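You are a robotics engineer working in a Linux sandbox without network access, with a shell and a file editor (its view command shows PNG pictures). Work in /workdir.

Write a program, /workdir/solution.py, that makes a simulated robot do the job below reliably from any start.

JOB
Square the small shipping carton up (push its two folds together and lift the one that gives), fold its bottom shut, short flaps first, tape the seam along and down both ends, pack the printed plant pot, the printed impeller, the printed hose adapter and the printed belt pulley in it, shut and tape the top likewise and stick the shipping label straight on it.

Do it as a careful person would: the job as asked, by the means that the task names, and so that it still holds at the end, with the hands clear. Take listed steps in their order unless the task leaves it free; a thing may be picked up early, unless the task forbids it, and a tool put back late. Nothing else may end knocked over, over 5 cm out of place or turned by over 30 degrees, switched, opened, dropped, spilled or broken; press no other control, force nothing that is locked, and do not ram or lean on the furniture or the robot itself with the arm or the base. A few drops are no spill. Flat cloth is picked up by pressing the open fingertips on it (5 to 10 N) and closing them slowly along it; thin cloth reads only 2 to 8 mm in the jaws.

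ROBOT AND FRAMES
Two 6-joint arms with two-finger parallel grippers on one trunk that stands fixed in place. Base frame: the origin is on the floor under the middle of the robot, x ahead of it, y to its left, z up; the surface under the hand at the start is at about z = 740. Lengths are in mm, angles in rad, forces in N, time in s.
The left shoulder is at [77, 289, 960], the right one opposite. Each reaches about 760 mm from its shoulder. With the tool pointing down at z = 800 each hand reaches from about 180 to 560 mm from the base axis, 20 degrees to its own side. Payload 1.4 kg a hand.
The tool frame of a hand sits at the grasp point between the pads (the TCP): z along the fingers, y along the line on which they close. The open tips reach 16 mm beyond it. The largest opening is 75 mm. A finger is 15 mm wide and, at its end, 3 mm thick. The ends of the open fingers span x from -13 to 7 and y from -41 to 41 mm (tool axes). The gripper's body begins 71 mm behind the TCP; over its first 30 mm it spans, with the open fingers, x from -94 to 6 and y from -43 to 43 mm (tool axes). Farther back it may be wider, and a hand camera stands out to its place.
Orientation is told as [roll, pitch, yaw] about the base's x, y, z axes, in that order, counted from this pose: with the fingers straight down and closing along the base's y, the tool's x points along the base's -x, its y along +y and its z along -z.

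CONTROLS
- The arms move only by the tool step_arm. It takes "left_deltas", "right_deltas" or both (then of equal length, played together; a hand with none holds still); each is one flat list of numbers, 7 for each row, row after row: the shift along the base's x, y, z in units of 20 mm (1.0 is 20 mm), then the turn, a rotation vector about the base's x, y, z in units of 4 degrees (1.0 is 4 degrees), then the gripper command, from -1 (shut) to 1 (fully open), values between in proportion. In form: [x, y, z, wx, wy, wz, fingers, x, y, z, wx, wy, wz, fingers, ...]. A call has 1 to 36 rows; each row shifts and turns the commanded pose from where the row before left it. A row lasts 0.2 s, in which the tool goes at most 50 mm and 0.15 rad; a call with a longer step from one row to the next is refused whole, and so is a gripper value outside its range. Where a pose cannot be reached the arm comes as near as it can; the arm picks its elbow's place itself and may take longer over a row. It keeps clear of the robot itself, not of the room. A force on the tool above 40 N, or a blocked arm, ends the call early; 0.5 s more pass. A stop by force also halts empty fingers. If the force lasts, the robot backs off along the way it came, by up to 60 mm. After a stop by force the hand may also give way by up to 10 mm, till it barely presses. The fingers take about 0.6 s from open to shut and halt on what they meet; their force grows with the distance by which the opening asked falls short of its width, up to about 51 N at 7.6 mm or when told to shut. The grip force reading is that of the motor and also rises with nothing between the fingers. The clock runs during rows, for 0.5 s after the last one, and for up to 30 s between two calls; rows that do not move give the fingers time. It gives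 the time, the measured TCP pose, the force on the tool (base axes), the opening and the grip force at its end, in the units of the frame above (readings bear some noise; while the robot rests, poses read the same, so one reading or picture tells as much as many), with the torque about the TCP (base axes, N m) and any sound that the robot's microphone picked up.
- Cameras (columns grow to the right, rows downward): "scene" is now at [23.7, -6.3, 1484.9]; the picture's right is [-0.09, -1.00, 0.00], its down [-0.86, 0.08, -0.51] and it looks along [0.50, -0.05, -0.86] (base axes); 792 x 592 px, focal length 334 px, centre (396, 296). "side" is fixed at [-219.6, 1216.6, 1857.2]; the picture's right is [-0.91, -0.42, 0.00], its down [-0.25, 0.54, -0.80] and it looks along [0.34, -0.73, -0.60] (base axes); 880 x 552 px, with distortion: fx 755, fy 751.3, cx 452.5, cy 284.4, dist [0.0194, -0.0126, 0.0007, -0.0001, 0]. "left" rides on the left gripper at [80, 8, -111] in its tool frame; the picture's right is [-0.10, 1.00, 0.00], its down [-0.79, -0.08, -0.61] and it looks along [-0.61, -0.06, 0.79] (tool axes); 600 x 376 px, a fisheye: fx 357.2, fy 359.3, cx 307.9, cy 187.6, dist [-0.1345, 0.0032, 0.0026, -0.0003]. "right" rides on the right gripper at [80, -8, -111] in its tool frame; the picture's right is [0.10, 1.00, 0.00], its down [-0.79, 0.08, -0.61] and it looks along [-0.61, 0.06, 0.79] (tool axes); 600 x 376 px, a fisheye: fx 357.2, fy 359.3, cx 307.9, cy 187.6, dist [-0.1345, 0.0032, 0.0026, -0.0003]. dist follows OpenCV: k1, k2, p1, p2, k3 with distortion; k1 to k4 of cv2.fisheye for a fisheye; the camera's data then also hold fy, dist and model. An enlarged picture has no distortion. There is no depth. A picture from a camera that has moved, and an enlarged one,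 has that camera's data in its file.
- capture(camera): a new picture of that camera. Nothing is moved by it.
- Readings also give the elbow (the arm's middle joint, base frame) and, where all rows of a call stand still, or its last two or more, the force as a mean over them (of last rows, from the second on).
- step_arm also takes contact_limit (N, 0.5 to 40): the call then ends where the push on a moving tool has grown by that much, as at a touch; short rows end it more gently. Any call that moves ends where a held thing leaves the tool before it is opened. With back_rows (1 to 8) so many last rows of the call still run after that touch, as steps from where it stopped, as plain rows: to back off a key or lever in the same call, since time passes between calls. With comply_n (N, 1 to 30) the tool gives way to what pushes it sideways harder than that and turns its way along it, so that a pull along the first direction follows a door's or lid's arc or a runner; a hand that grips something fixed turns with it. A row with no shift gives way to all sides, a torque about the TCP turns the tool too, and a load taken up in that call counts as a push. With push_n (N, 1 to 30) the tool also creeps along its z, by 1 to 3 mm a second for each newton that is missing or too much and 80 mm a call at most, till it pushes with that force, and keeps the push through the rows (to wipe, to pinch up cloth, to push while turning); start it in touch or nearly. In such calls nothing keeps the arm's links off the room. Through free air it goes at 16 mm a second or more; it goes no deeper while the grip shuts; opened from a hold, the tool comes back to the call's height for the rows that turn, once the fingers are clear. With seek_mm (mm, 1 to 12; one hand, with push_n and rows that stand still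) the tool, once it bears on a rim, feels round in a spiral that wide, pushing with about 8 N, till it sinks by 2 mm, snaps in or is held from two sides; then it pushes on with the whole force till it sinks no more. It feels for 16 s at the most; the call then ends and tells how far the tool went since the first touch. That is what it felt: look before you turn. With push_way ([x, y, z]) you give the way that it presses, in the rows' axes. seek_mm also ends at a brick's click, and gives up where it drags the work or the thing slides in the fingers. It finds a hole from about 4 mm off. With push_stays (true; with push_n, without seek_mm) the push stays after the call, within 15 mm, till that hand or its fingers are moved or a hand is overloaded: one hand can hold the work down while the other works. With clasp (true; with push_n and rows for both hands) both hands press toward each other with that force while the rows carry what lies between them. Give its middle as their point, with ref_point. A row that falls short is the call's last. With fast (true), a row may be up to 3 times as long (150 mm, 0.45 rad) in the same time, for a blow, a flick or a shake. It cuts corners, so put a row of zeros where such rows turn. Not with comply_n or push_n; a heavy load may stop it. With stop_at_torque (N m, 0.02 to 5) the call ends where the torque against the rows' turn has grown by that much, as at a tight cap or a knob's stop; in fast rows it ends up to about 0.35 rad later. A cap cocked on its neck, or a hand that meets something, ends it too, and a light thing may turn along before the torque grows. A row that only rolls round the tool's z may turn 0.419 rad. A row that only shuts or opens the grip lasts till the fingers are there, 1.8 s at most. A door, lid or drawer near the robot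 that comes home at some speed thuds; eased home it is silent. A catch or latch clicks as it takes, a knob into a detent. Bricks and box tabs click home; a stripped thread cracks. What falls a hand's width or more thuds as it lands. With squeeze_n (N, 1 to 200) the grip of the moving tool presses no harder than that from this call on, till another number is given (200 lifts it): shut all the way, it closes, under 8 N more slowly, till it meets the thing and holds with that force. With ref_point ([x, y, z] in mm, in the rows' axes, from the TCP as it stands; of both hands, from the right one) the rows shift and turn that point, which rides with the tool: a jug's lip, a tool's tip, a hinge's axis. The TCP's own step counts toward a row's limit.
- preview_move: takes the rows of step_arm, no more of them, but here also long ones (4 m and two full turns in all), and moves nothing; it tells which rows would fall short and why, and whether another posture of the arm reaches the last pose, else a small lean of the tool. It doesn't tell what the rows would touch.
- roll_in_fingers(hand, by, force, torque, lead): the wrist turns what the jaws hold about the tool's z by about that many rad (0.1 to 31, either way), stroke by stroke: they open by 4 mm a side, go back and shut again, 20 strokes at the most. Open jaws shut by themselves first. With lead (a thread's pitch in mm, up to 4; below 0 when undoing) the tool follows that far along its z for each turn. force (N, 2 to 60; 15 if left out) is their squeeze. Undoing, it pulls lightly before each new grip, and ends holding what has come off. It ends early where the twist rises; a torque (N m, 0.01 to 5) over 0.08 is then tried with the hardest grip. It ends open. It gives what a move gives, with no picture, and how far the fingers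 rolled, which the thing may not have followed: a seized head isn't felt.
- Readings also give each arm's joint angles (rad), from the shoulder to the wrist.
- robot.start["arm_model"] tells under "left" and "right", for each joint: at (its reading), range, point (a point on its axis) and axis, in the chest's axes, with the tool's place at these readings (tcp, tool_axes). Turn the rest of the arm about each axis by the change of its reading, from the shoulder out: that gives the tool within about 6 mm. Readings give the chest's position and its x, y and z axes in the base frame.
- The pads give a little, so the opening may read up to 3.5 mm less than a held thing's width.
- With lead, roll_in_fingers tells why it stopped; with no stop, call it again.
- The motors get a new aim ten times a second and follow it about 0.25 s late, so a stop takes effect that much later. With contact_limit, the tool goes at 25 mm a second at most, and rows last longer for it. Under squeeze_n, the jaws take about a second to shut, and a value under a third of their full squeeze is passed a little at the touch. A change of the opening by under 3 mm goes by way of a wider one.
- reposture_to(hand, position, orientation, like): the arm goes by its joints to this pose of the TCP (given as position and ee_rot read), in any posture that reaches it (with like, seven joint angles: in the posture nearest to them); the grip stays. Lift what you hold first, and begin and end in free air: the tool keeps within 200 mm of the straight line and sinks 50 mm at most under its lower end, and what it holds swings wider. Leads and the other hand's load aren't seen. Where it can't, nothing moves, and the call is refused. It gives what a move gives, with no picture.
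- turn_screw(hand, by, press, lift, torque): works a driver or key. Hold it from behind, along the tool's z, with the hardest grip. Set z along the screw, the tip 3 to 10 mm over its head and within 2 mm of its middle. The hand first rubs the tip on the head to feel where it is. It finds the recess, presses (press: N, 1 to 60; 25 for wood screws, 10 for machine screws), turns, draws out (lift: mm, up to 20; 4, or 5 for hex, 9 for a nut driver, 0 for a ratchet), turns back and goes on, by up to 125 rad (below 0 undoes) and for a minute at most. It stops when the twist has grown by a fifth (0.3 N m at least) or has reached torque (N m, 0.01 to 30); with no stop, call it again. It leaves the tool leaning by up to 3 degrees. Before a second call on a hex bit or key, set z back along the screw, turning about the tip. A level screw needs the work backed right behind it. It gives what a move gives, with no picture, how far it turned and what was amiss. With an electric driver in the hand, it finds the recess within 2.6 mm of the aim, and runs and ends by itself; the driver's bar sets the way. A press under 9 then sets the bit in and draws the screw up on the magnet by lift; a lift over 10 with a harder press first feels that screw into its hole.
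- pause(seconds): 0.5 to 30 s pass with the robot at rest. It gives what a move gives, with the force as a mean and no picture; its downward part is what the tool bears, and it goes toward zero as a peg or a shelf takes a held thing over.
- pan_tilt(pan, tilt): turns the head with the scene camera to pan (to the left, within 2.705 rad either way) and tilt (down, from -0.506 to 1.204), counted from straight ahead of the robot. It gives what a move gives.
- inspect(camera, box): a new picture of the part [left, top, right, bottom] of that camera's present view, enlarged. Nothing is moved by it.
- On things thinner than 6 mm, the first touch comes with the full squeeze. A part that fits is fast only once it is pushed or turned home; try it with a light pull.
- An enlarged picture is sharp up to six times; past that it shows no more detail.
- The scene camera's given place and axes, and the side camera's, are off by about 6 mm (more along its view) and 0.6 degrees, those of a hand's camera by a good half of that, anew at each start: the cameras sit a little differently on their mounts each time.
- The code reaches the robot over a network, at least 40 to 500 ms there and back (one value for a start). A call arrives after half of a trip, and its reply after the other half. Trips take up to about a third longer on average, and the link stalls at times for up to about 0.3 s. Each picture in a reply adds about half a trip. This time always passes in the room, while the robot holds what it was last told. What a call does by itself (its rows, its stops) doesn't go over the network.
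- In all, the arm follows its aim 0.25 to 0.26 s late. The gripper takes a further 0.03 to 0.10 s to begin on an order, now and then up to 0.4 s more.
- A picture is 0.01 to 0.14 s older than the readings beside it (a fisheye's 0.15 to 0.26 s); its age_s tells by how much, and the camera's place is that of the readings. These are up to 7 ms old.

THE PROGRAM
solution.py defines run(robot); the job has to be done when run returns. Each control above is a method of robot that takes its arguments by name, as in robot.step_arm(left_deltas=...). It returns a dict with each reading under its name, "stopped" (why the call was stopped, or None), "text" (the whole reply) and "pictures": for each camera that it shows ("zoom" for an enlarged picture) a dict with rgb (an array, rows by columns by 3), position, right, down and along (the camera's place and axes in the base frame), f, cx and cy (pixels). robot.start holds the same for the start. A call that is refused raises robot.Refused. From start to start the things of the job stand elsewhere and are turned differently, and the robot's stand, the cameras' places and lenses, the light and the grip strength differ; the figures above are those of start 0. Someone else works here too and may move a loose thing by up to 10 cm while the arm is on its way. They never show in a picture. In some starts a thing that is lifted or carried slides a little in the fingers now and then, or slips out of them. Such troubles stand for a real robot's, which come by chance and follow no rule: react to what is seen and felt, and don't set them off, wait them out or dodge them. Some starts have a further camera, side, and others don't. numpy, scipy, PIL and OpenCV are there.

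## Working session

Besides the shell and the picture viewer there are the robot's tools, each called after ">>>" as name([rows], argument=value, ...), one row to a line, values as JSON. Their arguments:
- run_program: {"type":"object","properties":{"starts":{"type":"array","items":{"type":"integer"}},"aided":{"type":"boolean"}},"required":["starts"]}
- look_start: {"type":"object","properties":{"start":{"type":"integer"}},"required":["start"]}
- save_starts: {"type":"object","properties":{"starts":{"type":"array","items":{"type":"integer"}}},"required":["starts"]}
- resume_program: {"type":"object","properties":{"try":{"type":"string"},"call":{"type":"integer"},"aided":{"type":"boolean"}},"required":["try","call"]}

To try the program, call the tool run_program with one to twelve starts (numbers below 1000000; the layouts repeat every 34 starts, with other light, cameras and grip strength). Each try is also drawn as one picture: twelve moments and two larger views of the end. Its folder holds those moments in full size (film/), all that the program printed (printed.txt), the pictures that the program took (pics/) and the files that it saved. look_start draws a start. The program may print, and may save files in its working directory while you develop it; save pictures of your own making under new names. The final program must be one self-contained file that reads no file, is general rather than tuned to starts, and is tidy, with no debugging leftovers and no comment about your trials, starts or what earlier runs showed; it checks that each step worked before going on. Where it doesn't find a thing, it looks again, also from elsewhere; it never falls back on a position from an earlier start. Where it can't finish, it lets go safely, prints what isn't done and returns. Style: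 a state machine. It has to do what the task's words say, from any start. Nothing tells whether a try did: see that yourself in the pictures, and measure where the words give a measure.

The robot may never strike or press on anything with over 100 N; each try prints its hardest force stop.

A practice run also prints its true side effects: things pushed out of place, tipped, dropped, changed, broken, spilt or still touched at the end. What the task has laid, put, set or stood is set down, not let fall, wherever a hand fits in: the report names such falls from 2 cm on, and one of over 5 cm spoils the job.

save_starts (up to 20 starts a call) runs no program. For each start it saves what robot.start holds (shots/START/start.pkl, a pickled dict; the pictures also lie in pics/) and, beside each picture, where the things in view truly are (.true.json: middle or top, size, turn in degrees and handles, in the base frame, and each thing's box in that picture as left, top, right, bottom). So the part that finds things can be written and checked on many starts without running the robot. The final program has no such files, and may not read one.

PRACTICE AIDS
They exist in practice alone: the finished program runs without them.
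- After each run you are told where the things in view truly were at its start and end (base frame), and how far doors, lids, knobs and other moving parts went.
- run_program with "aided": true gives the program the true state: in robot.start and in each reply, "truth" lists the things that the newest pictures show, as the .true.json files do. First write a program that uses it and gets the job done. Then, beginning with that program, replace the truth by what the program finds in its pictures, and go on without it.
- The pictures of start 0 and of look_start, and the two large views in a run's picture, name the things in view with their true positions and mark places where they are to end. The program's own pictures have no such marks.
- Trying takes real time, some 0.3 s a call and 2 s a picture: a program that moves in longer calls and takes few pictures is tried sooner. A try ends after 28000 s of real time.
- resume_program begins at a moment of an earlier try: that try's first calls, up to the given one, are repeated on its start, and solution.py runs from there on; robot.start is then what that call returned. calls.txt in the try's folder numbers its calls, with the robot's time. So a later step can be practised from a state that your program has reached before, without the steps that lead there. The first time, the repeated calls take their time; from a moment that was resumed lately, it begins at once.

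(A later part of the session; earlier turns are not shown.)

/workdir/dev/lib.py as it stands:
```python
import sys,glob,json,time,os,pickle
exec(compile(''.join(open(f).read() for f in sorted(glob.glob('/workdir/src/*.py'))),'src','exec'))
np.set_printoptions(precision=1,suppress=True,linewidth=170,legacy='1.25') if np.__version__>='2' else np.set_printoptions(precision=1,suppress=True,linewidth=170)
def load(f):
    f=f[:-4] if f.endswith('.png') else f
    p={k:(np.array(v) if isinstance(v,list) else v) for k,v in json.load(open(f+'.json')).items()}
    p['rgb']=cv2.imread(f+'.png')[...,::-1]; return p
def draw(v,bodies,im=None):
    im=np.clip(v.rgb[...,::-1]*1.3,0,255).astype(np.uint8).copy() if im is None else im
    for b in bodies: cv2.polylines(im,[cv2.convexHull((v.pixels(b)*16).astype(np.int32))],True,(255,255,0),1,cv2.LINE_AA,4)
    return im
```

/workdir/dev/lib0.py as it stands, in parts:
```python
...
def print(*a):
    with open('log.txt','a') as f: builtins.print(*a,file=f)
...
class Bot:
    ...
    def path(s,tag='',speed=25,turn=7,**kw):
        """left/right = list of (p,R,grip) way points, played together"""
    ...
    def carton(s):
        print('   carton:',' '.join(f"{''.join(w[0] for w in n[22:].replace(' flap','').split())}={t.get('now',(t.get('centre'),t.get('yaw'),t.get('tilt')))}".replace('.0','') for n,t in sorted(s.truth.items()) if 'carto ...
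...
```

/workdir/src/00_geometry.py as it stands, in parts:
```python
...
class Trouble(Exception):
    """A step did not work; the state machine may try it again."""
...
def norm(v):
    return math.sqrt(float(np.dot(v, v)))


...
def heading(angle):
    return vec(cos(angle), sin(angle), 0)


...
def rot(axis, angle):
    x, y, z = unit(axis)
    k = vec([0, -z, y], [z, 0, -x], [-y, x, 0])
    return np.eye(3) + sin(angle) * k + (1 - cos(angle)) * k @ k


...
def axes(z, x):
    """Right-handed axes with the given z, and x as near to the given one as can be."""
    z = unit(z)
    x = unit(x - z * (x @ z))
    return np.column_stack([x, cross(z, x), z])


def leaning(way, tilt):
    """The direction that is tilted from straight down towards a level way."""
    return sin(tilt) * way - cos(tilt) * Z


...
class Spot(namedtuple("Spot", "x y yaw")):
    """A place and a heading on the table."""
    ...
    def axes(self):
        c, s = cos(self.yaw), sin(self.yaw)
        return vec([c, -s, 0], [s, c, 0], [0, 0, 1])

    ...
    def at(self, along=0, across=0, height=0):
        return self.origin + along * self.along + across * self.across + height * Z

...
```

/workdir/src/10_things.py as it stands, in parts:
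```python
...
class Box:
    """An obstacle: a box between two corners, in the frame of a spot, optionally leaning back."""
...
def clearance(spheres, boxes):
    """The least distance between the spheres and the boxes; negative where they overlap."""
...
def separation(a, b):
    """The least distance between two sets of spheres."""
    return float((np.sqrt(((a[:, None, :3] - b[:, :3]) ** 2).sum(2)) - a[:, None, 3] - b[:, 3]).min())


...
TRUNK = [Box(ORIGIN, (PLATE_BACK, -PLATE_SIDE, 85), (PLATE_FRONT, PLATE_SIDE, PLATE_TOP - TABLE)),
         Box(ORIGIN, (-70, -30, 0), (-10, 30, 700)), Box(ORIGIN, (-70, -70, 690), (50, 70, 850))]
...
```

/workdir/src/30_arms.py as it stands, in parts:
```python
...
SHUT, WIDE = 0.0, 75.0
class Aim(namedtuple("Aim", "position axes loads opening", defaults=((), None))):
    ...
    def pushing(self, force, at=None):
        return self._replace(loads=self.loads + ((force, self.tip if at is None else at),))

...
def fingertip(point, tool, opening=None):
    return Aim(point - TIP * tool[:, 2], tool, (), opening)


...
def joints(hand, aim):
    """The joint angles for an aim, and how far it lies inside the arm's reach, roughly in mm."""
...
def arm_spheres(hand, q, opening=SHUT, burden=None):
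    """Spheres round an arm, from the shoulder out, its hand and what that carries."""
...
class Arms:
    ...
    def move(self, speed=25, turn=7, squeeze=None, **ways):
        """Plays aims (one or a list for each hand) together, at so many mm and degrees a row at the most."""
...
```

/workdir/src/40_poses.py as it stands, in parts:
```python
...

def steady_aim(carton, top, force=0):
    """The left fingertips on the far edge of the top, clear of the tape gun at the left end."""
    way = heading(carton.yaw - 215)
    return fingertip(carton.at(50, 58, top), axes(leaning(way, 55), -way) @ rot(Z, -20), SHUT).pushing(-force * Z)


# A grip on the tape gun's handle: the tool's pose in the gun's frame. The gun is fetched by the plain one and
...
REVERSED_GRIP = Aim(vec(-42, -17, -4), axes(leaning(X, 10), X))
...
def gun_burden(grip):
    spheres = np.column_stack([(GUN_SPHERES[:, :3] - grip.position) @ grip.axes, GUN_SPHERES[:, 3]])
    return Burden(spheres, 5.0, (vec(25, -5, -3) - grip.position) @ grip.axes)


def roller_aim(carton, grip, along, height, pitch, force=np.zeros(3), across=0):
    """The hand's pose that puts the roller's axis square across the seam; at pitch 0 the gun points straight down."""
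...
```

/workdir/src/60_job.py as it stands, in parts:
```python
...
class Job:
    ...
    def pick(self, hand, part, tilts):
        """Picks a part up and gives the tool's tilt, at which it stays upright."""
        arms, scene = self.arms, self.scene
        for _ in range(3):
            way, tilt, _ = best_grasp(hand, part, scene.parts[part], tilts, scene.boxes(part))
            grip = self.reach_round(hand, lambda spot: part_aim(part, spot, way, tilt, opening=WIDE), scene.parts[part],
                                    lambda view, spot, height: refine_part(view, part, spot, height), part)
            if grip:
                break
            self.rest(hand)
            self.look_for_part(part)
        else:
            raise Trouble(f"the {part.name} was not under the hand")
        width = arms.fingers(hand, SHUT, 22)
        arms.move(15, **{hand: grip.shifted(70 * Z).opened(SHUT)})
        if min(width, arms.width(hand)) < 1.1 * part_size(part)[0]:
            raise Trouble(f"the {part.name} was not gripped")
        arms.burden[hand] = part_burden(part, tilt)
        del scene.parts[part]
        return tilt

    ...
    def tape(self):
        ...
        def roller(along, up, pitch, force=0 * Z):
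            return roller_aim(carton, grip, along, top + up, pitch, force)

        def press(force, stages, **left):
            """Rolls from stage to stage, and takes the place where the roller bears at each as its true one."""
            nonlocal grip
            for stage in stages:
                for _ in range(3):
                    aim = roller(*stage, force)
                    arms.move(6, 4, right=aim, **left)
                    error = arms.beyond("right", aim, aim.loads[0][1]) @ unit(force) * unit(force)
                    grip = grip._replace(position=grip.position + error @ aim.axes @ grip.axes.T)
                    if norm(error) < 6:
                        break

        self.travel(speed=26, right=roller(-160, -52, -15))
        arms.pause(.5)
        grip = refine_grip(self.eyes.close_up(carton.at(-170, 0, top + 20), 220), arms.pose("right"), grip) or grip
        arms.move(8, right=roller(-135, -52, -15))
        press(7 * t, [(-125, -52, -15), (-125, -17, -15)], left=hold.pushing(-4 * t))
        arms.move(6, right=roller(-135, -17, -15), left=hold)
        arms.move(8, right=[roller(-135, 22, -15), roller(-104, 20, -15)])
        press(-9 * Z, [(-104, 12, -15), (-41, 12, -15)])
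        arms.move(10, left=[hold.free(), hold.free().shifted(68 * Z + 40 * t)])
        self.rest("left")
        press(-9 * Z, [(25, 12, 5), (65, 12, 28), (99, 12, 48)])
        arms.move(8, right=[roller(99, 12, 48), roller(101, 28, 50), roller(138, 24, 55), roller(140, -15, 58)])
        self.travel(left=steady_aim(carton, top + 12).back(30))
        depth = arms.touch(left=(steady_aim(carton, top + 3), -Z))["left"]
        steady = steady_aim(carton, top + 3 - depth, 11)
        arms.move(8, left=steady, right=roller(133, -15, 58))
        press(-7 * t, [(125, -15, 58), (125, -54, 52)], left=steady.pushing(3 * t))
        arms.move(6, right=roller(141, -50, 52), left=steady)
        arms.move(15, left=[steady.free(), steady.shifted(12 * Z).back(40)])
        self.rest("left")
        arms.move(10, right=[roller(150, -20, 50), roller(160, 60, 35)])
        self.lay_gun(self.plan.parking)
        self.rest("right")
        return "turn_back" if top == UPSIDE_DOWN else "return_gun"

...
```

```bash
cd /workdir && ./lg 054 | cut -c1-150
```

```text
=== /workdir/runs/054_start0
resumed /workdir/runs/053_start0/snap_109_fold_long_flaps.pkl 0.0 fold_long_flaps
== fold_long_flaps call 109
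   > fit_carton #110 395,0,84 [ 0.5 -2.1] q0.98 | C 320,6,866 y-96.0 t90 in 396,-3,911 bb=-1 fb=-1 lb=100 lw=92 rb=90 rw=92
#111 224s fold_long_:350 tra |l 477,122,992 e-1,2,0 F-4,0,-1 w50.2
#112 225s fold_long_:351 fol |l 481,57,964 e1,0,4 F-4,2,0 w50.2
#113 227s fold_long_:352 fin |l 480,57,963 e0,-1,3 F1,1,0 w2.8
#114 231s fold_long_:354 fol |l 454,19,966 e1,-1,6 F2,-1,6 w2.5
   > fit_carton #115 450,-76,137 [-1.2 -2. ] q0.98 | C 393,-128,867 y-44.0 t90 in 446,-73,911 bb=-1 bt=0 bw=92 fb=-1 lb=99 lt=0 lw=87 rb=90 rw=87
#116 234s fold_long_:365 tra |r 395,-186,970 e0,1,1 F-6,2,-2 w0.0
#117 240s fold_long_:366 fol |l 459,24,963 e5,4,4 F0,-2,6 w2.8 |r 473,-112,915 e8,0,-6 F4,1,8 w0.0
#118 246s fold_long_:370 fol |l 423,-5,935 e-1,2,8 F-1,3,13 w2.8
#120 253s fold_long_:373 fol |l 433,2,952 e1,1,5 F-2,1,0 w2.8
#121 254s fold_long_:374 fin |l 431,2,950 e-1,1,3 F0,0,0 w21.8
#122 256s fold_long_:375 fol |l 367,27,970 e1,-1,-2 F3,-4,0 w21.8
#123 260s fold_long_:378 tra |l 414,-9,1009 e-2,0,2 F-5,5,-4 w59.8
#124 262s fold_long_:379 fol |l 415,-10,957 e-2,-1,-4 F4,-4,2 w59.8
#125 266s fold_long_:380 fol |l 398,-25,927 e2,6,5 F2,0,10 w59.8
#126 269s fold_long_:382 fol |l 395,-23,922 e-1,7,0 F0,2,19 w59.5 |r 464,-113,921 e-1,-1,-4 F-4,-1,-3 w0.0
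#127 270s fold_long_:383 fol |r 458,-138,982 e0,1,-4 F-7,-1,-4 w0.0
#128 273s fold_long_:385 tra |r 393,-297,1221 e-1,3,1 F1,0,2 w0.0
== tape call 128
   > fit_carton #129 457,-69,138 [] q0.98 | C 400,-130,866 y-42.0 t90 in 451,-72,911 bb=86 bt=0 bw=90 fb=90 ft=5 lb=99 lt=0 lw=89 rb=97
   > find_gun #130 369,-505,-127 | None
   > find_gun #131 369,-504,-128 | None
#132 278s reach_roun:123 tra |r 383,-461,816 e4,2,1 F-7,1,1 w59.8
   > refine_gun #134 362,-501,-130 from 369,-504,-128 | 371,-505,769 y-127.0 t0
#135 281s reach_roun:134 rea |r 376,-460,764 e3,2,0 F-1,1,2 w59.8
#136 282s reach_roun:135 tou |r 376,-460,747 e2,2,3 F0,0,0 w59.8
#137 283s reach_roun:135 tou |r 376,-460,743 e2,2,6 F-4,2,6 w59.8
#138 284s reach_roun:135 tou |r 376,-461,743 e2,1,10 F0,1,6 w59.8
#139 285s reach_roun:136 rea |r 372,-459,753 e-2,2,-2 F6,-2,-3 w59.8
   > refine_gun #141 365,-502,-131 from 363,-503,-128 | 371,-505,769 y-127.0 t0
#142 287s reach_roun:142 rea |r 379,-460,755 e1,1,1 F-7,3,2 w59.8
#143 288s take_gun:327 fin |r 378,-460,755 e0,1,2 F1,0,2 w22.0
#144 291s take_gun:330 tak |r 374,-460,827 e-4,1,-2 F-1,0,-8 w22.0
#145 297s tape:415 tra |r 647,-213,1045 e1,3,9 F-1,0,0 w22.0
   > refine_grip #147 [0.  0.3 0. ]
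#148 300s tape:418 tap |r 630,-198,1038 e1,1,2 F12,-2,-2 w22.0
   ! heard: rip
#149 303s tape:419 pre |l 397,-25,923 e0,5,1 F-3,5,20 w59.5 |r 615,-186,1035 e-13,8,3 F5,-4,-8 w21.8
#150 304s tape:419 pre |l 397,-25,923 e0,5,1 F-3,4,22 w59.5 |r 610,-184,1036 e-2,0,2 F6,-5,-8 w22.0
   ! heard: rip
#151 307s tape:419 pre |l 397,-25,923 e0,5,1 F-3,4,21 w59.5 |r 610,-182,1066 e-2,-1,-3 F5,-4,-6 w22.0
#152 310s tape:420 tap |l 394,-23,920 e-3,7,-2 F2,1,22 w59.5 |r 616,-184,1078 e2,4,7 F7,-1,0 w21.8
#153 312s tape:421 tap |r 594,-164,1109 e1,1,1 F3,-1,-4 w21.8
   ! heard: rip
#154 315s tape:422 pre |r 594,-168,1087 e-4,-3,-11 F-3,0,2 w21.8
#155 316s tape:422 pre |r 594,-166,1088 e1,0,-1 F7,-2,7 w21.8
   ! heard: rip, rip
#156 319s tape:422 pre |r 554,-130,1089 e15,-8,-2 F6,-2,6 w21.8
#157 324s tape:423 tap |l 365,-3,984 e-2,1,-6 F2,0,0 w59.8
#158 327s tape:424 tra |l 392,300,1218 e-1,0,-2 F0,-1,0 w59.8
   ! heard: rip, rip, rip, rip
#159 332s tape:425 pre |r 460,-46,1095 e5,-6,-3 F4,-1,4 w21.8
   ! heard: rip, rip
#160 336s tape:425 pre |r 381,25,1084 e2,-4,0 F2,-1,6 w21.8
   ! heard: rip, rip
#161 340s tape:425 pre |r 319,80,1054 e3,-6,1 F1,-1,5 w21.8
#162 345s tape:426 tap |r 274,124,1017 e1,2,5 F1,-1,-2 w21.8
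#163 349s tape:427 tra |l 450,35,949 e-2,3,-1 F6,0,1 w0.0
#164 351s tape:428 tou |l 464,5,932 e5,-3,18 F-2,1,3 w0.0
#165 352s tape:428 tou |l 460,5,933 e1,-2,11 F-1,1,0 w0.0
#166 354s tape:430 tap |l 456,9,929 e-3,1,-4 F2,0,10 w0.0 |r 278,120,1015 e0,2,4 F0,1,-4 w21.8
   ! heard: rip
#167 357s tape:431 pre |l 445,12,928 e-13,4,-5 F2,0,11 w0.0 |r 293,104,1010 e7,-17,6 F-2,3,-4 w21.8
#168 358s tape:431 pre |l 445,11,928 e-13,4,-5 F0,-1,12 w0.0 |r 307,89,1010 e7,-21,4 F-6,4,0 w21.8
#169 359s tape:431 pre |l 419,33,875 e-39,26,-57 F0,0,0 w0.0 |r 331,64,1009 e15,-39,7 F1,9,-6 w21.8
#170 362s tape:431 pre |l 416,38,870 e-42,30,-63 F0,-1,1 w0.0 |r 368,23,980 e21,-46,10 F-3,1,-2 w21.8
#171 364s tape:431 pre |l 416,38,870 e-42,30,-63 F0,0,2 w0.0 |r 401,-3,986 e27,-33,10 F-1,3,-2 w21.8
   ! heard: snap
#172 367s tape:431 pre |l 416,38,870 e-42,30,-63 F-2,0,1 w0.0 |r 435,-33,1000 e38,-30,19 F-3,1,-2 w21.8
#173 368s tape:432 tap |l 426,36,869 e-33,28,-63 F4,0,0 w0.0 |r 436,-22,993 e4,5,13 F-2,-1,-5 w21.8
#174 370s tape:433 tap |l 449,40,962 e-3,0,-6 F1,0,-2 w0.0
#175 373s tape:434 tra |l 392,300,1220 e-1,0,0 F1,1,3 w0.0
#176 376s tape:435 tap |r 443,-29,1060 e2,2,2 F-7,-2,-7 w21.8
#177 382s lay_gun:335 tra |r 377,-455,823 e-6,-1,4 F-6,2,-4 w21.8
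#178 384s lay_gun:336 lay |r 364,-469,788 e-19,-15,24 F0,1,3 w21.8
#179 385s lay_gun:337 lay |r 367,-470,772 e-17,-16,22 F0,1,3 w22.0
#180 387s lay_gun:339 lay |r 367,-466,760 e-16,-12,12 F5,-2,1 w22.0
#181 388s lay_gun:340 fin |r 381,-457,751 e-2,-3,2 F-2,-1,1 w56.0
#182 389s lay_gun:341 lay |r 381,-455,826 e-2,-1,-3 F1,0,-2 w56.0
#183 393s tape:437 tra |r 394,-301,1218 e0,-1,-2 F1,0,-1 w56.0
== turn_back call 183
   > fit_carton #184 540,-289,169 [] q0.72 | C 517,-329,742 y-48.0 t0 in 484,-358,818 bb=90 bt=0 bw=90 lb=98 lw=89
   > fit_carton #184 542,-306,127 [] q0.89 | C 517,-329,742 y-48.0 t0 in 484,-358,818 bb=90 bt=0 bw=90 lb=98 lw=89
== EXC ^
<run_path>.Trouble: the left hand cannot reach [ 453. -192.  904.]
```

View /workdir/runs/054_start0/film.png

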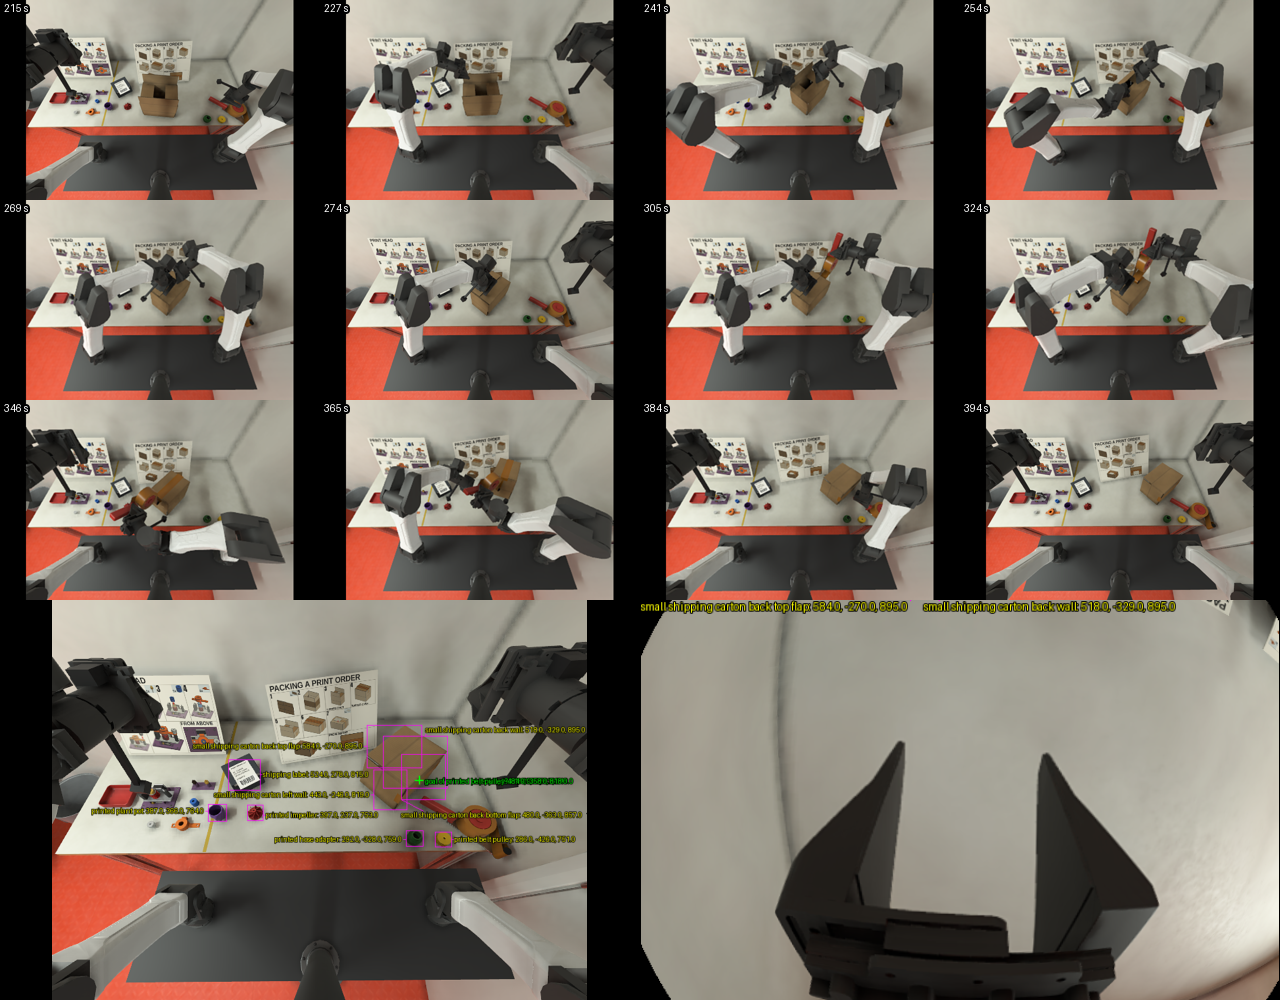

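```bash
cd /workdir && python3 - <<'EOF'
import cv2,glob,numpy as np
f=sorted(glob.glob('runs/054_start0/film/*'))
ims=[cv2.resize(cv2.imread(x)[120:400,230:600],None,fx=1.7,fy=1.7) for x in (f[8],f[9])]
cv2.imwrite('view/a.png',np.hstack(ims))
EOF
cat > dev/s_steady.py <<'EOF'
exec(open('/workdir/dev/lib.py').read())
B=gun_burden(REVERSED_GRIP)
for c in (Spot(450,-75,136),Spot(430,-110,133)):
  R={top:np.vstack([arm_spheres('right',joints('right',roller_aim(c,REVERSED_GRIP,a,top+u,p))[0],22,B) for a,u,p in ((140,-15,58),(122,-15,58),(122,-54,52))]) for top in (108,181)}
  for al in (60,30,0,-30):
    res=[]
    for az in range(-110,-19,15):
      for tilt in (15,25,35,45,55):
        for roll in (-90,-60,-30,0,30,60,90):
          v=[]
          for top in (108,181):
            way=heading(az); a=fingertip(c.at(al,0,top),axes(leaning(way,tilt),-way)@rot(Z,roll),60); q,sp=joints('left',a); S=arm_spheres('left',q,60)
            v+=[sp,separation(S,R[top]),clearance(S[:-10],[Box(c,(-113,-77,0),(113,77,top))])+15]
          res.append((round(min(v)),az,tilt,roll))
    print(c,al,sorted(res)[::-1][:5], max(r for r in res if r[2]<=35))
EOF
python3 dev/s_steady.py
```

```text
Spot(x=450, y=-75, yaw=136) 60 [(2, -95, 55, -60), (2, -95, 35, -30), (1, -110, 55, -90), (0, -110, 55, -30), (-1, -95, 45, -30)] (2, -95, 35, -30)
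Spot(x=450, y=-75, yaw=136) 30 [(13, -95, 55, -30), (10, -95, 55, 0), (10, -95, 45, 0), (8, -80, 35, 0), (8, -95, 35, 30)] (8, -80, 35, 0)
Spot(x=450, y=-75, yaw=136) 0 [(19, -35, 35, 90), (19, -80, 45, 30), (18, -35, 35, -60), (17, -20, 35, -60), (17, -50, 35, 60)] (19, -35, 35, 90)
Spot(x=450, y=-75, yaw=136) -30 [(16, -80, 55, 30), (15, -35, 45, 90), (11, -50, 45, -60), (11, -80, 45, 60), (10, -35, 45, -30)] (8, -20, 35, -90)
Spot(x=430, y=-110, yaw=133) 60 [(8, -110, 55, -60), (2, -95, 35, -30), (2, -110, 55, -30), (2, -110, 55, -90), (1, -110, 45, -30)] (2, -95, 35, -30)
Spot(x=430, y=-110, yaw=133) 30 [(16, -95, 55, -30), (10, -80, 35, 0), (9, -20, 35, 0), (9, -95, 45, 0), (7, -65, 25, -90)] (10, -80, 35, 0)
Spot(x=430, y=-110, yaw=133) 0 [(17, -35, 35, -60), (17, -65, 35, 60), (17, -80, 45, 30), (17, -95, 55, 30), (16, -20, 35, -60)] (17, -35, 35, -60)
Spot(x=430, y=-110, yaw=133) -30 [(14, -50, 45, -60), (14, -80, 45, 60), (14, -95, 55, 60), (12, -50, 45, 60), (12, -65, 55, -90)] (7, -35, 35, -90)
```

View /workdir/view/a.png

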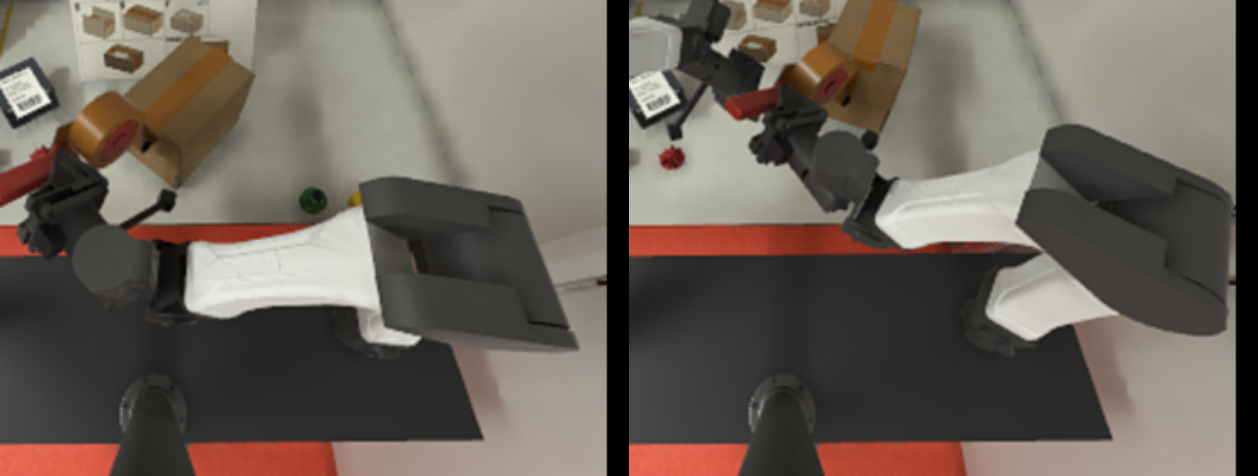

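```bash
cd /workdir && cat > dev/s_steady.py <<'EOF'
exec(open('/workdir/dev/lib.py').read())
B=gun_burden(REVERSED_GRIP)
C=(Spot(455,-70,137),Spot(430,-110,133))
R={(c,top):np.vstack([arm_spheres('right',joints('right',roller_aim(c,REVERSED_GRIP,a,top+u,p))[0],22,B) for a,u,p in ((140,-15,58),(122,-15,58),(122,-54,52))]) for top in (108,181) for c in C}
for ac in (25,35):
  for al in (50,30,10,-10):
    res=[]
    for az in range(-110,-19,15):
      for tilt in (25,35,45,55):
        for roll in (-90,-60,-30,0,30,60,90):
          v=[];w=[]
          for c,top in R:
            way=heading(az+c.yaw-135); a=fingertip(c.at(al,ac,top),axes(leaning(way,tilt),-way)@rot(Z,roll),0); q,sp=joints('left',a); S=arm_spheres('left',q,0)
            v+=[sp]; w+=[separation(S,R[c,top]),clearance(S[:-10],[Box(c,(-113,-77,0),(113,77,top))])+15]
          res.append((round(min(v+w)),round(min(v)),az,tilt,roll))
    print(ac,al,sorted(res)[::-1][:3], max(r for r in res if r[3]<=35))
EOF
python3 dev/s_steady.py
```

```text
25 50 [(24, 86, -95, 55, -30), (21, 78, -95, 55, -60), (15, 104, -95, 55, 0)] (11, 63, -80, 35, -30)
25 30 [(25, 87, -95, 55, 0), (17, 114, -80, 55, -30), (17, 80, -80, 45, -30)] (13, 69, -50, 25, -90)
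25 10 [(25, 96, -80, 55, -30), (21, 109, -80, 55, 0), (18, 94, -50, 35, -90)] (18, 94, -50, 35, -90)
25 -10 [(23, 110, -80, 55, 30), (22, 84, -35, 35, -90), (21, 90, -65, 45, 30)] (22, 84, -35, 35, -90)
35 50 [(26, 82, -95, 55, -30), (23, 100, -95, 55, 0), (22, 74, -95, 55, -60)] (16, 60, -80, 35, -30)
35 30 [(25, 111, -80, 55, -30), (25, 83, -95, 55, 0), (23, 77, -80, 45, -30)] (19, 67, -50, 25, -90)
35 10 [(28, 106, -80, 55, 0), (25, 93, -80, 55, -30), (21, 93, -50, 35, -90)] (21, 93, -50, 35, -90)
35 -10 [(30, 108, -80, 55, 30), (23, 89, -65, 45, 30), (23, 88, -35, 35, -90)] (23, 88, -35, 35, -90)
```

```bash
cd /workdir && cat > dev/s_steady.py <<'EOF'
exec(open('/workdir/dev/lib.py').read())
B=gun_burden(REVERSED_GRIP)
C=(Spot(455,-70,137),Spot(430,-110,133),Spot(480,-120,135))
R={(c,top):np.vstack([arm_spheres('right',joints('right',roller_aim(c,REVERSED_GRIP,a,top+u,p))[0],22,B) for a,u,p in ((140,-15,58),(122,-15,58),(122,-54,52))]) for top in (108,181) for c in C}
for al,ac,az,tilt,roll in ((50,58,-80,55,-20),(20,28,-80,45,-25),(10,28,-80,45,0),(0,28,-70,45,0),(0,25,-65,40,-30),(-10,25,-65,45,30),(10,25,-80,52,0),(0,20,-50,35,-90),(0,20,-35,35,-80)):
          v=[];w=[];u=[]
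          for c,top in R:
            way=heading(az+c.yaw-135); a=fingertip(c.at(al,ac,top),axes(leaning(way,tilt),-way)@rot(Z,roll),0); q,sp=joints('left',a); S=arm_spheres('left',q,0)
            v+=[sp]; w+=[separation(S,R[c,top])]; u+=[clearance(S[:-10],[Box(c,(-113,-77,0),(113,77,top))])]
          print(al,ac,az,tilt,roll,'reach %d sep %d top %d'%(min(v),min(w),min(u)))
EOF
python3 dev/s_steady.py
```

```text
50 58 -80 55 -20 reach 84 sep 31 top 52
20 28 -80 45 -25 reach 31 sep 10 top 36
10 28 -80 45 0 reach 33 sep 8 top 30
0 28 -70 45 0 reach 39 sep 11 top 20
0 25 -65 40 -30 reach 20 sep -20 top 39
-10 25 -65 45 30 reach 51 sep 18 top 31
10 25 -80 52 0 reach 58 sep 22 top 21
0 20 -50 35 -90 reach 46 sep 17 top 46
0 20 -35 35 -80 reach 52 sep 16 top 48
```

```bash
cd /workdir && cat > dev/s_steady.py <<'EOF'
exec(open('/workdir/dev/lib.py').read())
B=gun_burden(REVERSED_GRIP)
C=(Spot(455,-70,137),Spot(430,-110,133),Spot(480,-120,135))
for top in (181,108):
 for p0,p1 in ((45,42),(58,52),(68,62)):
  Q={c:[joints('right',roller_aim(c,REVERSED_GRIP,a,top+u,p)) for a,u,p in ((140,-15,p0),(122,-15,p0),(122,-54,p1))] for c in C}
  R={c:np.vstack([arm_spheres('right',q,22,B) for q,_ in Q[c]]) for c in C}
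  res=[]
  for al in (40,20,0):
    for az in range(-110,-34,15):
      for tilt in (35,45,55,62):
        for roll in (-90,-60,-30,0,30):
          v=[];w=[]
          for c in C:
            way=heading(az+c.yaw-135); a=fingertip(c.at(al,30,top),axes(leaning(way,tilt),-way)@rot(Z,roll),0); q,sp=joints('left',a); S=arm_spheres('left',q,0)
            v+=[sp,clearance(S[:-10],[Box(c,(-113,-77,0),(113,77,top))])+20]; w+=[separation(S,R[c])]
          res.append((round(min(v+w)),al,az,tilt,roll))
  print(top,p0,'right reach %d trunk %d'%(min(s for c in C for _,s in Q[c]),min(clearance(R[c],TRUNK) for c in C)),sorted(res)[::-1][:5])
EOF
python3 dev/s_steady.py
```

```text
181 45 right reach 123 trunk 79 [(35, 40, -95, 62, -60), (28, 40, -95, 62, -30), (28, 40, -95, 55, -60), (28, 20, -95, 62, -30), (26, 0, -80, 55, -30)]
181 58 right reach 121 trunk 53 [(31, 0, -80, 62, 0), (28, 20, -80, 55, -30), (27, 40, -95, 62, -30), (27, 0, -80, 55, 0), (26, 40, -95, 62, 0)]
181 68 right reach 107 trunk 38 [(33, 40, -95, 62, 0), (33, 20, -80, 62, -30), (33, 20, -80, 55, 0), (33, 0, -80, 55, 30), (31, 20, -80, 45, 30)]
108 45 right reach 97 trunk 44 [(36, 40, -95, 62, -60), (36, 0, -95, 62, 0), (35, 20, -95, 62, -30), (33, 20, -95, 62, -60), (31, 20, -95, 55, -30)]
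108 58 right reach 71 trunk 23 [(41, 20, -95, 62, -30), (40, 0, -95, 62, 0), (38, 20, -95, 62, 0), (38, 20, -95, 55, 0), (38, 0, -80, 45, 0)]
108 68 right reach 39 trunk -8 [(49, 20, -95, 62, 0), (49, 0, -80, 45, 30), (48, 40, -95, 62, -30), (48, 20, -95, 55, 0), (47, 40, -95, 55, -30)]
```

```bash
cd /workdir && cat > /tmp/e.py <<'EOF'
import sys; sys.path.insert(0,'/workdir/dev'); from ed import *
fn('40_poses','steady_aim','''
def steady_aim(carton, top, force=0):
    """The left fingertips on the top beside the seam, clear of the tape gun at the left end."""
    way = heading(carton.yaw - 220)
    return fingertip(carton.at(18, 30, top), axes(leaning(way, 55), -way) @ rot(Z, -10), SHUT).pushing(-force * Z)
''')
sub('60_job','''        arms.move(8, right=[roller(99, 12, 48), roller(101, 28, 50), roller(138, 24, 55), roller(140, -15, 58)])
''','''        pitch = 45 + top / 10
        arms.move(8, right=[roller(99, 12, 48), roller(101, 28, 50), roller(138, 24, 55), roller(140, -15, pitch)])
''')
sub('60_job','''top + 3 - depth, 11)
        arms.move(8, left=steady, right=roller(133, -15, 58))
        press(-7 * t, [(125, -15, 58), (125, -54, 52)], left=steady.pushing(3 * t))
        arms.move(6, right=roller(141, -50, 52), left=steady)
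''','''top + 3 - depth, 19)
        arms.move(8, left=steady, right=roller(133, -15, pitch))
        press(-7 * t, [(125, -15, pitch), (125, -54, pitch - 5)], left=steady.pushing(2 * t))
        arms.move(6, right=roller(141, -50, pitch - 5), left=steady)
''')
sub('60_job','''                for _ in range(3):
                    aim = roller(*stage, force)''','''                for _ in range(2):
                    aim = roller(*stage, force)''')
sub('60_job','''                    if norm(error) < 6:
                        break
''','''                    if norm(error) < 6:
                        break
                if norm(error) > 14:
                    raise Trouble("the roller did not bear on the carton")
''')
EOF
python3 /tmp/e.py; ./mk none
```

```text
02:06:35
```

>>> resume_program(try="runs/054_start0", call=128, aided=true)

```text
start 0: the program ran to its end; ended at 516 s after 104 calls; force stops 0; side effects: order impeller is still touched; picture: runs/055_start0/film.png
truly, at the start (base frame, mm): small shipping carton middle [407.0, -21.0, 742.0], turned -72.0 degrees; printed plant pot middle [387.0, 366.0, 764.0], turned 66.0 degrees; small shipping carton inside top [364.0, -34.0, 818.0], turned -72.0 degrees; printed impeller middle [389.0, 205.0, 753.0], turned 149.0 degrees; printed hose adapter middle [301.0, -304.0, 759.0], turned -127.0 degrees; printed belt pulley middle [286.0, -426.0, 751.0], turned -105.0 degrees; shipping label middle [524.0, 278.0, 815.0], turned -57.0 degrees; small shipping carton back bottom flap middle [368.0, -191.0, 751.0], turned to 0.0 degrees (shut 90.0, open 0.0); small shipping carton front bottom flap middle [322.0, -48.0, 742.0], turned to 0.0 degrees (shut 90.0, open 0.0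); small shipping carton left bottom flap middle [315.0, -13.0, 748.0], turned to 0.0 degrees (shut 90.0, open 0.0); small shipping carton back wall middle [453.0, -163.0, 751.0], turned to 178.0 degrees (shut 90.0, open 0.0); small shipping carton left wall middle [396.0, 13.0, 748.0], turned to 2.0 degrees (shut 90.0, open 0.0); small shipping carton left top flap middle [477.0, 39.0, 748.0], turned to 0.0 degrees (shut 90.0, open 0.0); small shipping carton back top flap middle [537.0, -136.0, 751.0], turned to 0.0 degrees (shut 90.0, open 0.0); small shipping carton front top flap middle [491.0, 7.0, 742.0], turned to 0.0 degrees (shut 90.0, open 0.0); label feeder middle [546.0, 292.0, 777.0], turned -57.0 degrees
truly, at the end (base frame, mm): small shipping carton middle [392.0, -8.0, 742.0], turned -91.0 degrees; printed plant pot middle [388.0, 367.0, 764.0], turned 66.0 degrees; small shipping carton inside top [348.0, -8.0, 818.0], turned -91.0 degrees; printed impeller middle [445.0, -68.0, 910.0], turned -7.0 degrees; printed hose adapter middle [292.0, -328.0, 759.0], turned -133.0 degrees; printed belt pulley middle [286.0, -426.0, 751.0], turned -105.0 degrees; shipping label middle [524.0, 278.0, 815.0], turned -57.0 degrees; small shipping carton back top flap middle [481.0, -11.0, 894.0], turned to 1.7 degrees (shut 90.0, open 0.0); small shipping carton back wall middle [392.0, -9.0, 895.0], turned to 90.5 degrees (shut 90.0, open 0.0); small shipping carton right top flap middle [476.0, -121.0, 818.0], turned to 1.3 degrees (shut 90.0, open 0.0); small shipping carton right wall middle [391.0, -121.0, 819.0], turned to 89.5 degrees (shut 90.0, open 0.0); small shipping carton right bottom flap middle [348.0, -82.0, 819.0], turned to 94.7 degrees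 (shut 90.0, open 0.0); small shipping carton back bottom flap middle [342.0, -9.0, 857.0], turned to 90.5 degrees (shut 90.0, open 0.0); small shipping carton front bottom flap middle [342.0, -8.0, 780.0], turned to 90.7 degrees (shut 90.0, open 0.0); small shipping carton front top flap middle [481.0, -10.0, 743.0], turned to 1.3 degrees (shut 90.0, open 0.0); small shipping carton left bottom flap middle [351.0, 65.0, 818.0], turned to 97.3 degrees (shut 90.0, open 0.0)
truly, parts that move: small shipping carton back bottom flap turns from 90 (shut) to 0 (open) degrees: 0 at the start, -1.5 to 90.8 on the way, 90.5 at the end; small shipping carton front bottom flap turns from 90 (shut) to 0 (open) degrees: 0 at the start, -1.5 to 91 on the way, 90.7 at the end; small shipping carton left bottom flap turns from 90 (shut) to 0 (open) degrees: 0 at the start, 0 to 100.6 on the way, 97.3 at the end; small shipping carton back wall turns from 90 (shut) to 0 (open) degrees: 178 at the start, 87.8 to 178 on the way, 90.5 at the end; small shipping carton left wall turns from 90 (shut) to 0 (open) degrees: 2 at the start, 2 to 92.2 on the way, 89.6 at the end; small shipping carton left top flap turns from 90 (shut) to 0 (open) degrees: 0 at the start, 0 to 2.3 on the way, 1.3 at the end; small shipping carton back top flap turns from 90 (shut) to 0 (open) degrees: 0 at the start, -2.4 to 3.5 on the way, 1.7 at the end; small shipping carton front top flap turns from 90 (shut) to 0 (open) degrees: 0 at the start, -0.8 to 5.9 on the way, 1.3 at the end
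```

```bash
cd /workdir && ./lg 055 "" "#147" | cut -c1-150
```

```text
=== /workdir/runs/055_start0
```

View /workdir/runs/055_start0/film.png

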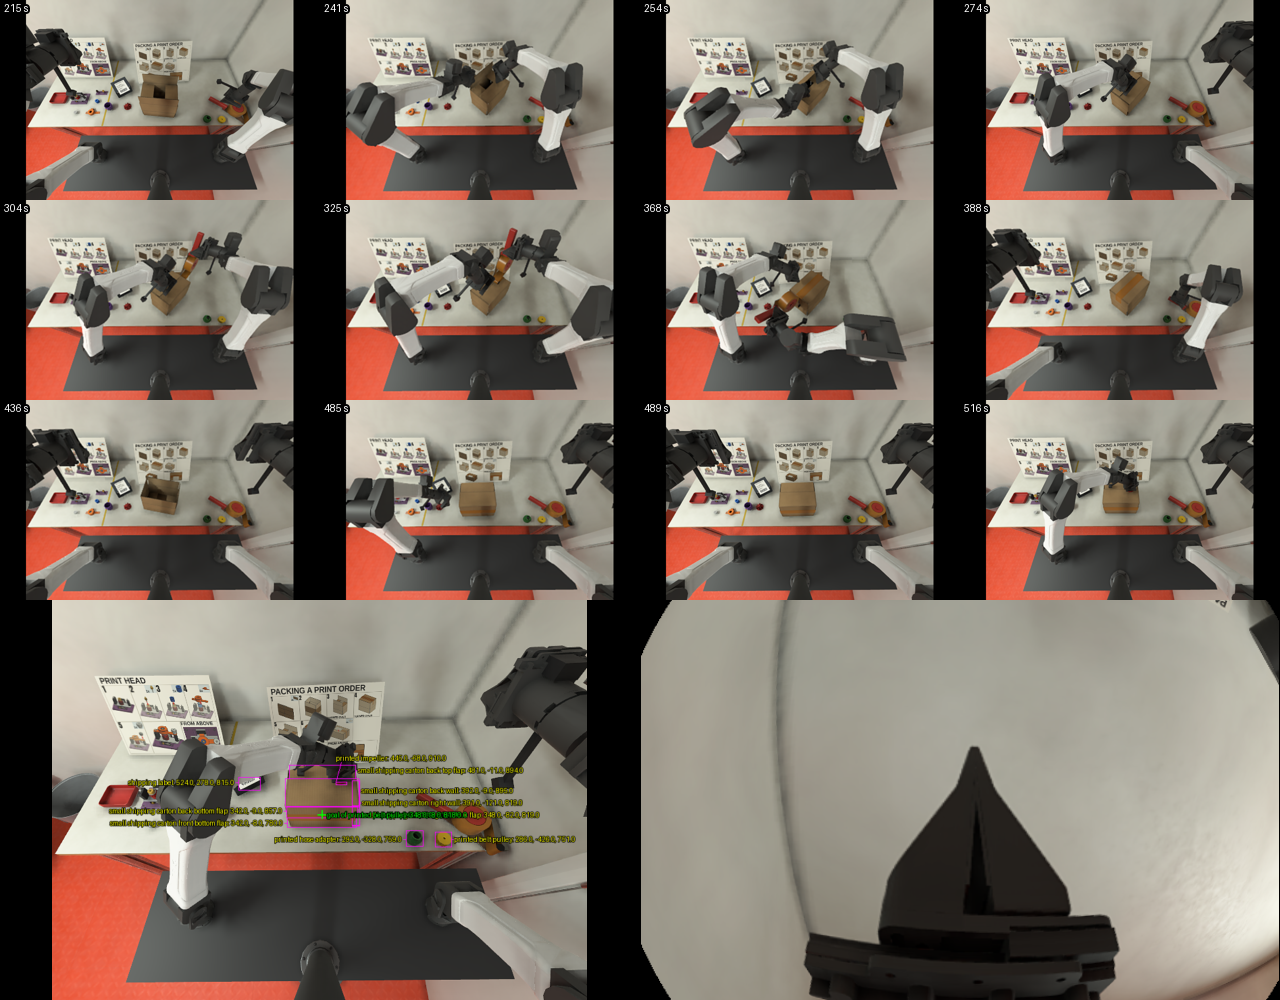

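```bash
cd /workdir && ./lg 055 "" "tape:42[2-9]" | cut -c1-150 | grep -v "tou |"
```

```text
=== /workdir/runs/055_start0
#153 310s tape:422 tap |l 394,-23,920 e-3,7,-2 F1,1,21 w59.5 |r 614,-183,1078 e-1,4,7 F-3,0,-9 w22.0
#154 313s tape:423 tap |r 593,-165,1113 e0,1,5 F5,0,-3 w22.0
   ! heard: rip
#155 316s tape:424 pre |r 592,-167,1087 e-6,-4,-11 F3,-2,4 w22.0
#156 317s tape:424 pre |r 593,-167,1087 e-1,-2,-1 F2,0,5 w22.0
   ! heard: rip, rip
#157 320s tape:424 pre |r 552,-130,1088 e11,-8,-1 F4,-2,4 w21.8
#158 324s tape:425 tap |l 366,-3,985 e-1,0,-5 F5,-3,1 w59.8
#159 328s tape:426 tra |l 393,298,1219 e-1,-2,-1 F2,2,7 w59.8
   ! heard: rip, rip, rip, rip
#160 333s tape:427 pre |r 459,-45,1095 e3,-5,-3 F4,0,4 w21.8
   ! heard: rip, rip
#161 337s tape:427 pre |r 381,24,1084 e1,-6,0 F2,-1,8 w21.8
   ! heard: rip, rip
#162 341s tape:427 pre |r 322,80,1055 e3,-7,2 F2,1,5 w22.0
#163 346s tape:429 tap |r 268,131,1005 e0,1,4 F0,0,-2 w21.8
#164 350s tape:430 tra |l 457,-7,952 e-3,3,2 F-6,2,-1 w0.0
#167 357s tape:433 tap |l 455,-30,925 e-8,5,-8 F-1,1,18 w0.0 |r 271,128,1002 e-3,1,2 F0,4,-5 w21.8
   ! heard: rip
#168 359s tape:434 pre |l 452,-28,923 e-11,7,-10 F1,-1,20 w0.0 |r 280,118,1002 e0,-4,5 F-6,8,-4 w22.0
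   ! heard: rip
#169 361s tape:434 pre |l 452,-28,923 e-11,7,-10 F0,-1,19 w0.0 |r 288,115,987 e4,3,18 F-6,8,-2 w21.8
   ! heard: rip
#170 364s tape:435 tap |l 454,-30,925 e-10,5,-8 F-2,1,19 w0.0 |r 279,120,979 e2,-3,4 F1,4,-8 w21.8
#171 367s tape:436 tap |l 455,-3,963 e-4,-1,-5 F8,-4,1 w0.0
#172 370s tape:437 tra |l 393,299,1220 e-1,-1,0 F1,3,-2 w0.0
   ! heard: snap
#173 375s tape:438 tap |r 301,102,1128 e2,2,3 F-1,0,-7 w21.8
#174 383s lay_gun:335 tra |r 381,-457,823 e-3,-3,3 F0,0,-4 w21.8
#175 384s lay_gun:336 lay |r 381,-457,767 e-2,-3,3 F1,0,-3 w21.8
#176 386s lay_gun:337 lay |r 382,-456,754 e-2,-2,5 F0,0,0 w21.8
#177 387s lay_gun:339 lay |r 382,-456,754 e-1,-2,6 F2,-1,2 w21.8
#178 388s lay_gun:340 fin |r 383,-456,750 e-1,-2,2 F-2,0,3 w55.8
#179 390s lay_gun:341 lay |r 383,-456,824 e-1,-2,-5 F-1,0,-2 w55.8
#180 394s tape:440 tra |r 391,-302,1217 e-3,-2,-3 F-2,-1,-7 w55.8
== turn_back call 180
   > fit_carton #181 456,-71,139 [] q0.99 | C 404,-127,866 y-42.0 t90 in 455,-69,911 bb=90 fb=90 lb=100 rb=97 rw=89
#182 398s turn_back:446 tra |l 350,24,892 e-5,6,1 F-1,0,2 w0.0 |r 556,-163,890 e-2,-4,-1 F-3,-1,0 w0.0
#185 406s turn_back:450 tur |l 398,105,897 e-2,-14,9 F5,-1,2 w0.0 |r 402,-107,908 e2,12,20 F-5,1,5 w0.0
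#186 408s turn_back:452 tur |l 398,140,888 e-2,1,-3 F6,-3,0 w0.0 |r 405,-130,907 e5,9,16 F0,0,3 w0.0
#187 412s turn_back:453 tra |l 395,301,1218 e1,1,-2 F0,-1,-1 w0.0 |r 396,-299,1216 e2,1,-4 F-2,-1,-6 w0.0
== lay_down call 187
   > fit_carton #188 394,-18,92 [] q0.99 | C 318,-21,866 y-88.0 t90 in 395,-18,911 bb=90 fb=90 lb=99 lw=89 rb=97 rw=89
#189 418s quarter_tu:271 tra |l 361,121,872 e1,1,-3 F1,-1,0 w59.5 |r 374,-159,874 e3,-1,-1 F0,0,0 w59.8
#191 426s quarter_tu:278 qua |l 408,116,867 e0,0,4 F-7,4,3 w59.8 |r 410,-116,867 e2,0,4 F-6,-5,1 w60.2
#192 427s quarter_tu:279 qua |l 413,115,865 e5,0,23 F-1,6,7 w59.8 |r 416,-116,863 e8,0,21 F0,-8,5 w60.0
#193 429s quarter_tu:281 qua |l 407,142,847 e-1,1,2 F-2,-1,0 w59.5 |r 409,-140,845 e1,1,0 F-2,1,1 w59.8
#194 435s quarter_tu:282 tra |l 393,299,1219 e0,-1,-1 F1,-2,-2 w59.5 |r 394,-301,1218 e0,-1,-2 F2,-3,4 w59.8
== set_upright call 194
   > fit_carton #195 475,-21,78 [] q0.97 | C 502,-26,792 y-103.0 t90 bt=1 lt=0 rt=0
   > fit_carton #195 475,-21,78 [] q0.97 | C 502,-26,792 y-103.0 t90 bt=1 lt=0 rt=0
#196 441s quarter_tu:271 tra |l 487,128,879 e11,6,28 F-4,3,9 w59.0 |r 416,-153,844 e0,-3,-7 F4,-2,5 w59.8
#199 450s quarter_tu:278 qua |l 433,117,849 e-1,3,6 F-9,4,5 w59.5 |r 434,-115,841 e0,-1,-2 F-6,-5,1 w60.0
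#200 452s quarter_tu:279 qua |l 435,117,847 e1,3,25 F-5,7,10 w59.0 |r 434,-114,822 e0,0,0 F-1,-6,-1 w60.0
#201 454s quarter_tu:281 qua |l 432,126,853 e-2,-15,28 F-4,-6,9 w59.2 |r 435,-140,823 e1,1,-2 F-3,1,1 w59.8
#202 459s quarter_tu:282 tra |l 392,301,1219 e-1,1,0 F0,-1,0 w59.5 |r 395,-300,1217 e1,0,-2 F2,-3,5 w59.8
== spread_flaps call 202
   > fit_carton #203 398,0,92 [-2.5 -2.9] q0.98 | C 372,0,742 y-88.0 t0 in 327,-2,818 bt=1 bw=90 lt=1 lw=89
#204 463s spread_fla:474 tra |l 393,80,962 e-2,-1,2 F-8,7,-5 w0.0
#205 465s spread_fla:474 tra |r 402,-82,960 e2,-2,0 F5,1,1 w0.0
#206 467s spread_fla:475 spr |l 394,80,900 e-1,-1,5 F0,0,3 w0.0 |r 401,-82,898 e1,-2,3 F1,1,2 w0.0
#207 471s spread_fla:476 spr |l 394,176,886 e1,22,14 F4,1,8 w0.0 |r 397,-161,865 e-5,-8,-8 F1,1,1 w0.0
#209 476s spread_fla:478 spr |l 393,96,961 e-1,3,1 F1,-2,0 w0.0 |r 401,-93,959 e1,-1,-1 F-4,-4,-2 w0.0
#210 479s spread_fla:480 tra |l 393,298,1219 e-1,-2,-1 F1,-2,2 w0.0 |r 394,-298,1216 e0,2,-4 F-1,2,-3 w0.0
== pack call 210
   > fit_carton #211 398,13,91 [ 2.3 -2.5] q0.82 | C 372,13,742 y-89.0 t0 in 327,12,818 bt=1 bw=90 lt=1 lw=89
   > fit_carton #211 398,12,91 [16.7 -2.8] q0.82 | C 372,13,742 y-89.0 t0 in 327,12,818 bt=1 bw=90 lt=1 lw=89
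#212 483s reach_roun:123 tra |l 407,224,810 e0,1,1 F4,2,1 w75.0
   > refine_part #214 impeller 396,292,0 from 401,232,0 | 394,295,753 y124.0 t0
#215 488s pick:155 tra |l 392,299,1218 e-2,-1,-2 F0,-1,-3 w75.0
#217 492s reach_roun:123 tra |l 401,299,809 e0,-1,0 F0,1,1 w75.0
   > refine_part #219 impeller 403,297,0 from 394,293,0 | 394,295,753 y124.0 t0
#220 495s reach_roun:134 rea |l 405,303,766 e-2,-1,2 F-1,-1,1 w75.0
#223 498s reach_roun:136 rea |l 403,304,748 e-4,0,-2 F0,-1,-5 w75.0
   > refine_part #225 impeller 399,300,0 from 399,296,0 | 394,295,753 y124.0 t0
#226 500s reach_roun:142 rea |l 403,305,748 e-4,-2,0 F1,-3,-3 w75.0
#227 501s reach_roun:143 set |l 406,308,749 e-4,-1,1 F-2,0,1 w75.0
#228 503s pick:159 fin |l 408,307,749 e-1,-1,1 F0,1,0 w51.0
#229 505s pick:160 pic |l 404,309,815 e-3,3,-3 F1,-2,-4 w51.0
#230 511s pack:493 tra |l 401,-53,950 e-1,5,0 F-5,3,-1 w51.0
#231 512s pack:494 set |l 402,-57,950 e-2,4,0 F8,-4,3 w51.0
#232 515s pack:495 pac |l 440,-110,920 e0,0,0 F8,-7,1 w35.0
== EXC  line 1327, in run
<run_path>.Trouble: the move ended early: stopped in row 15 (left hand): the held thing left the tool; the commanded pose is now the measured one
```

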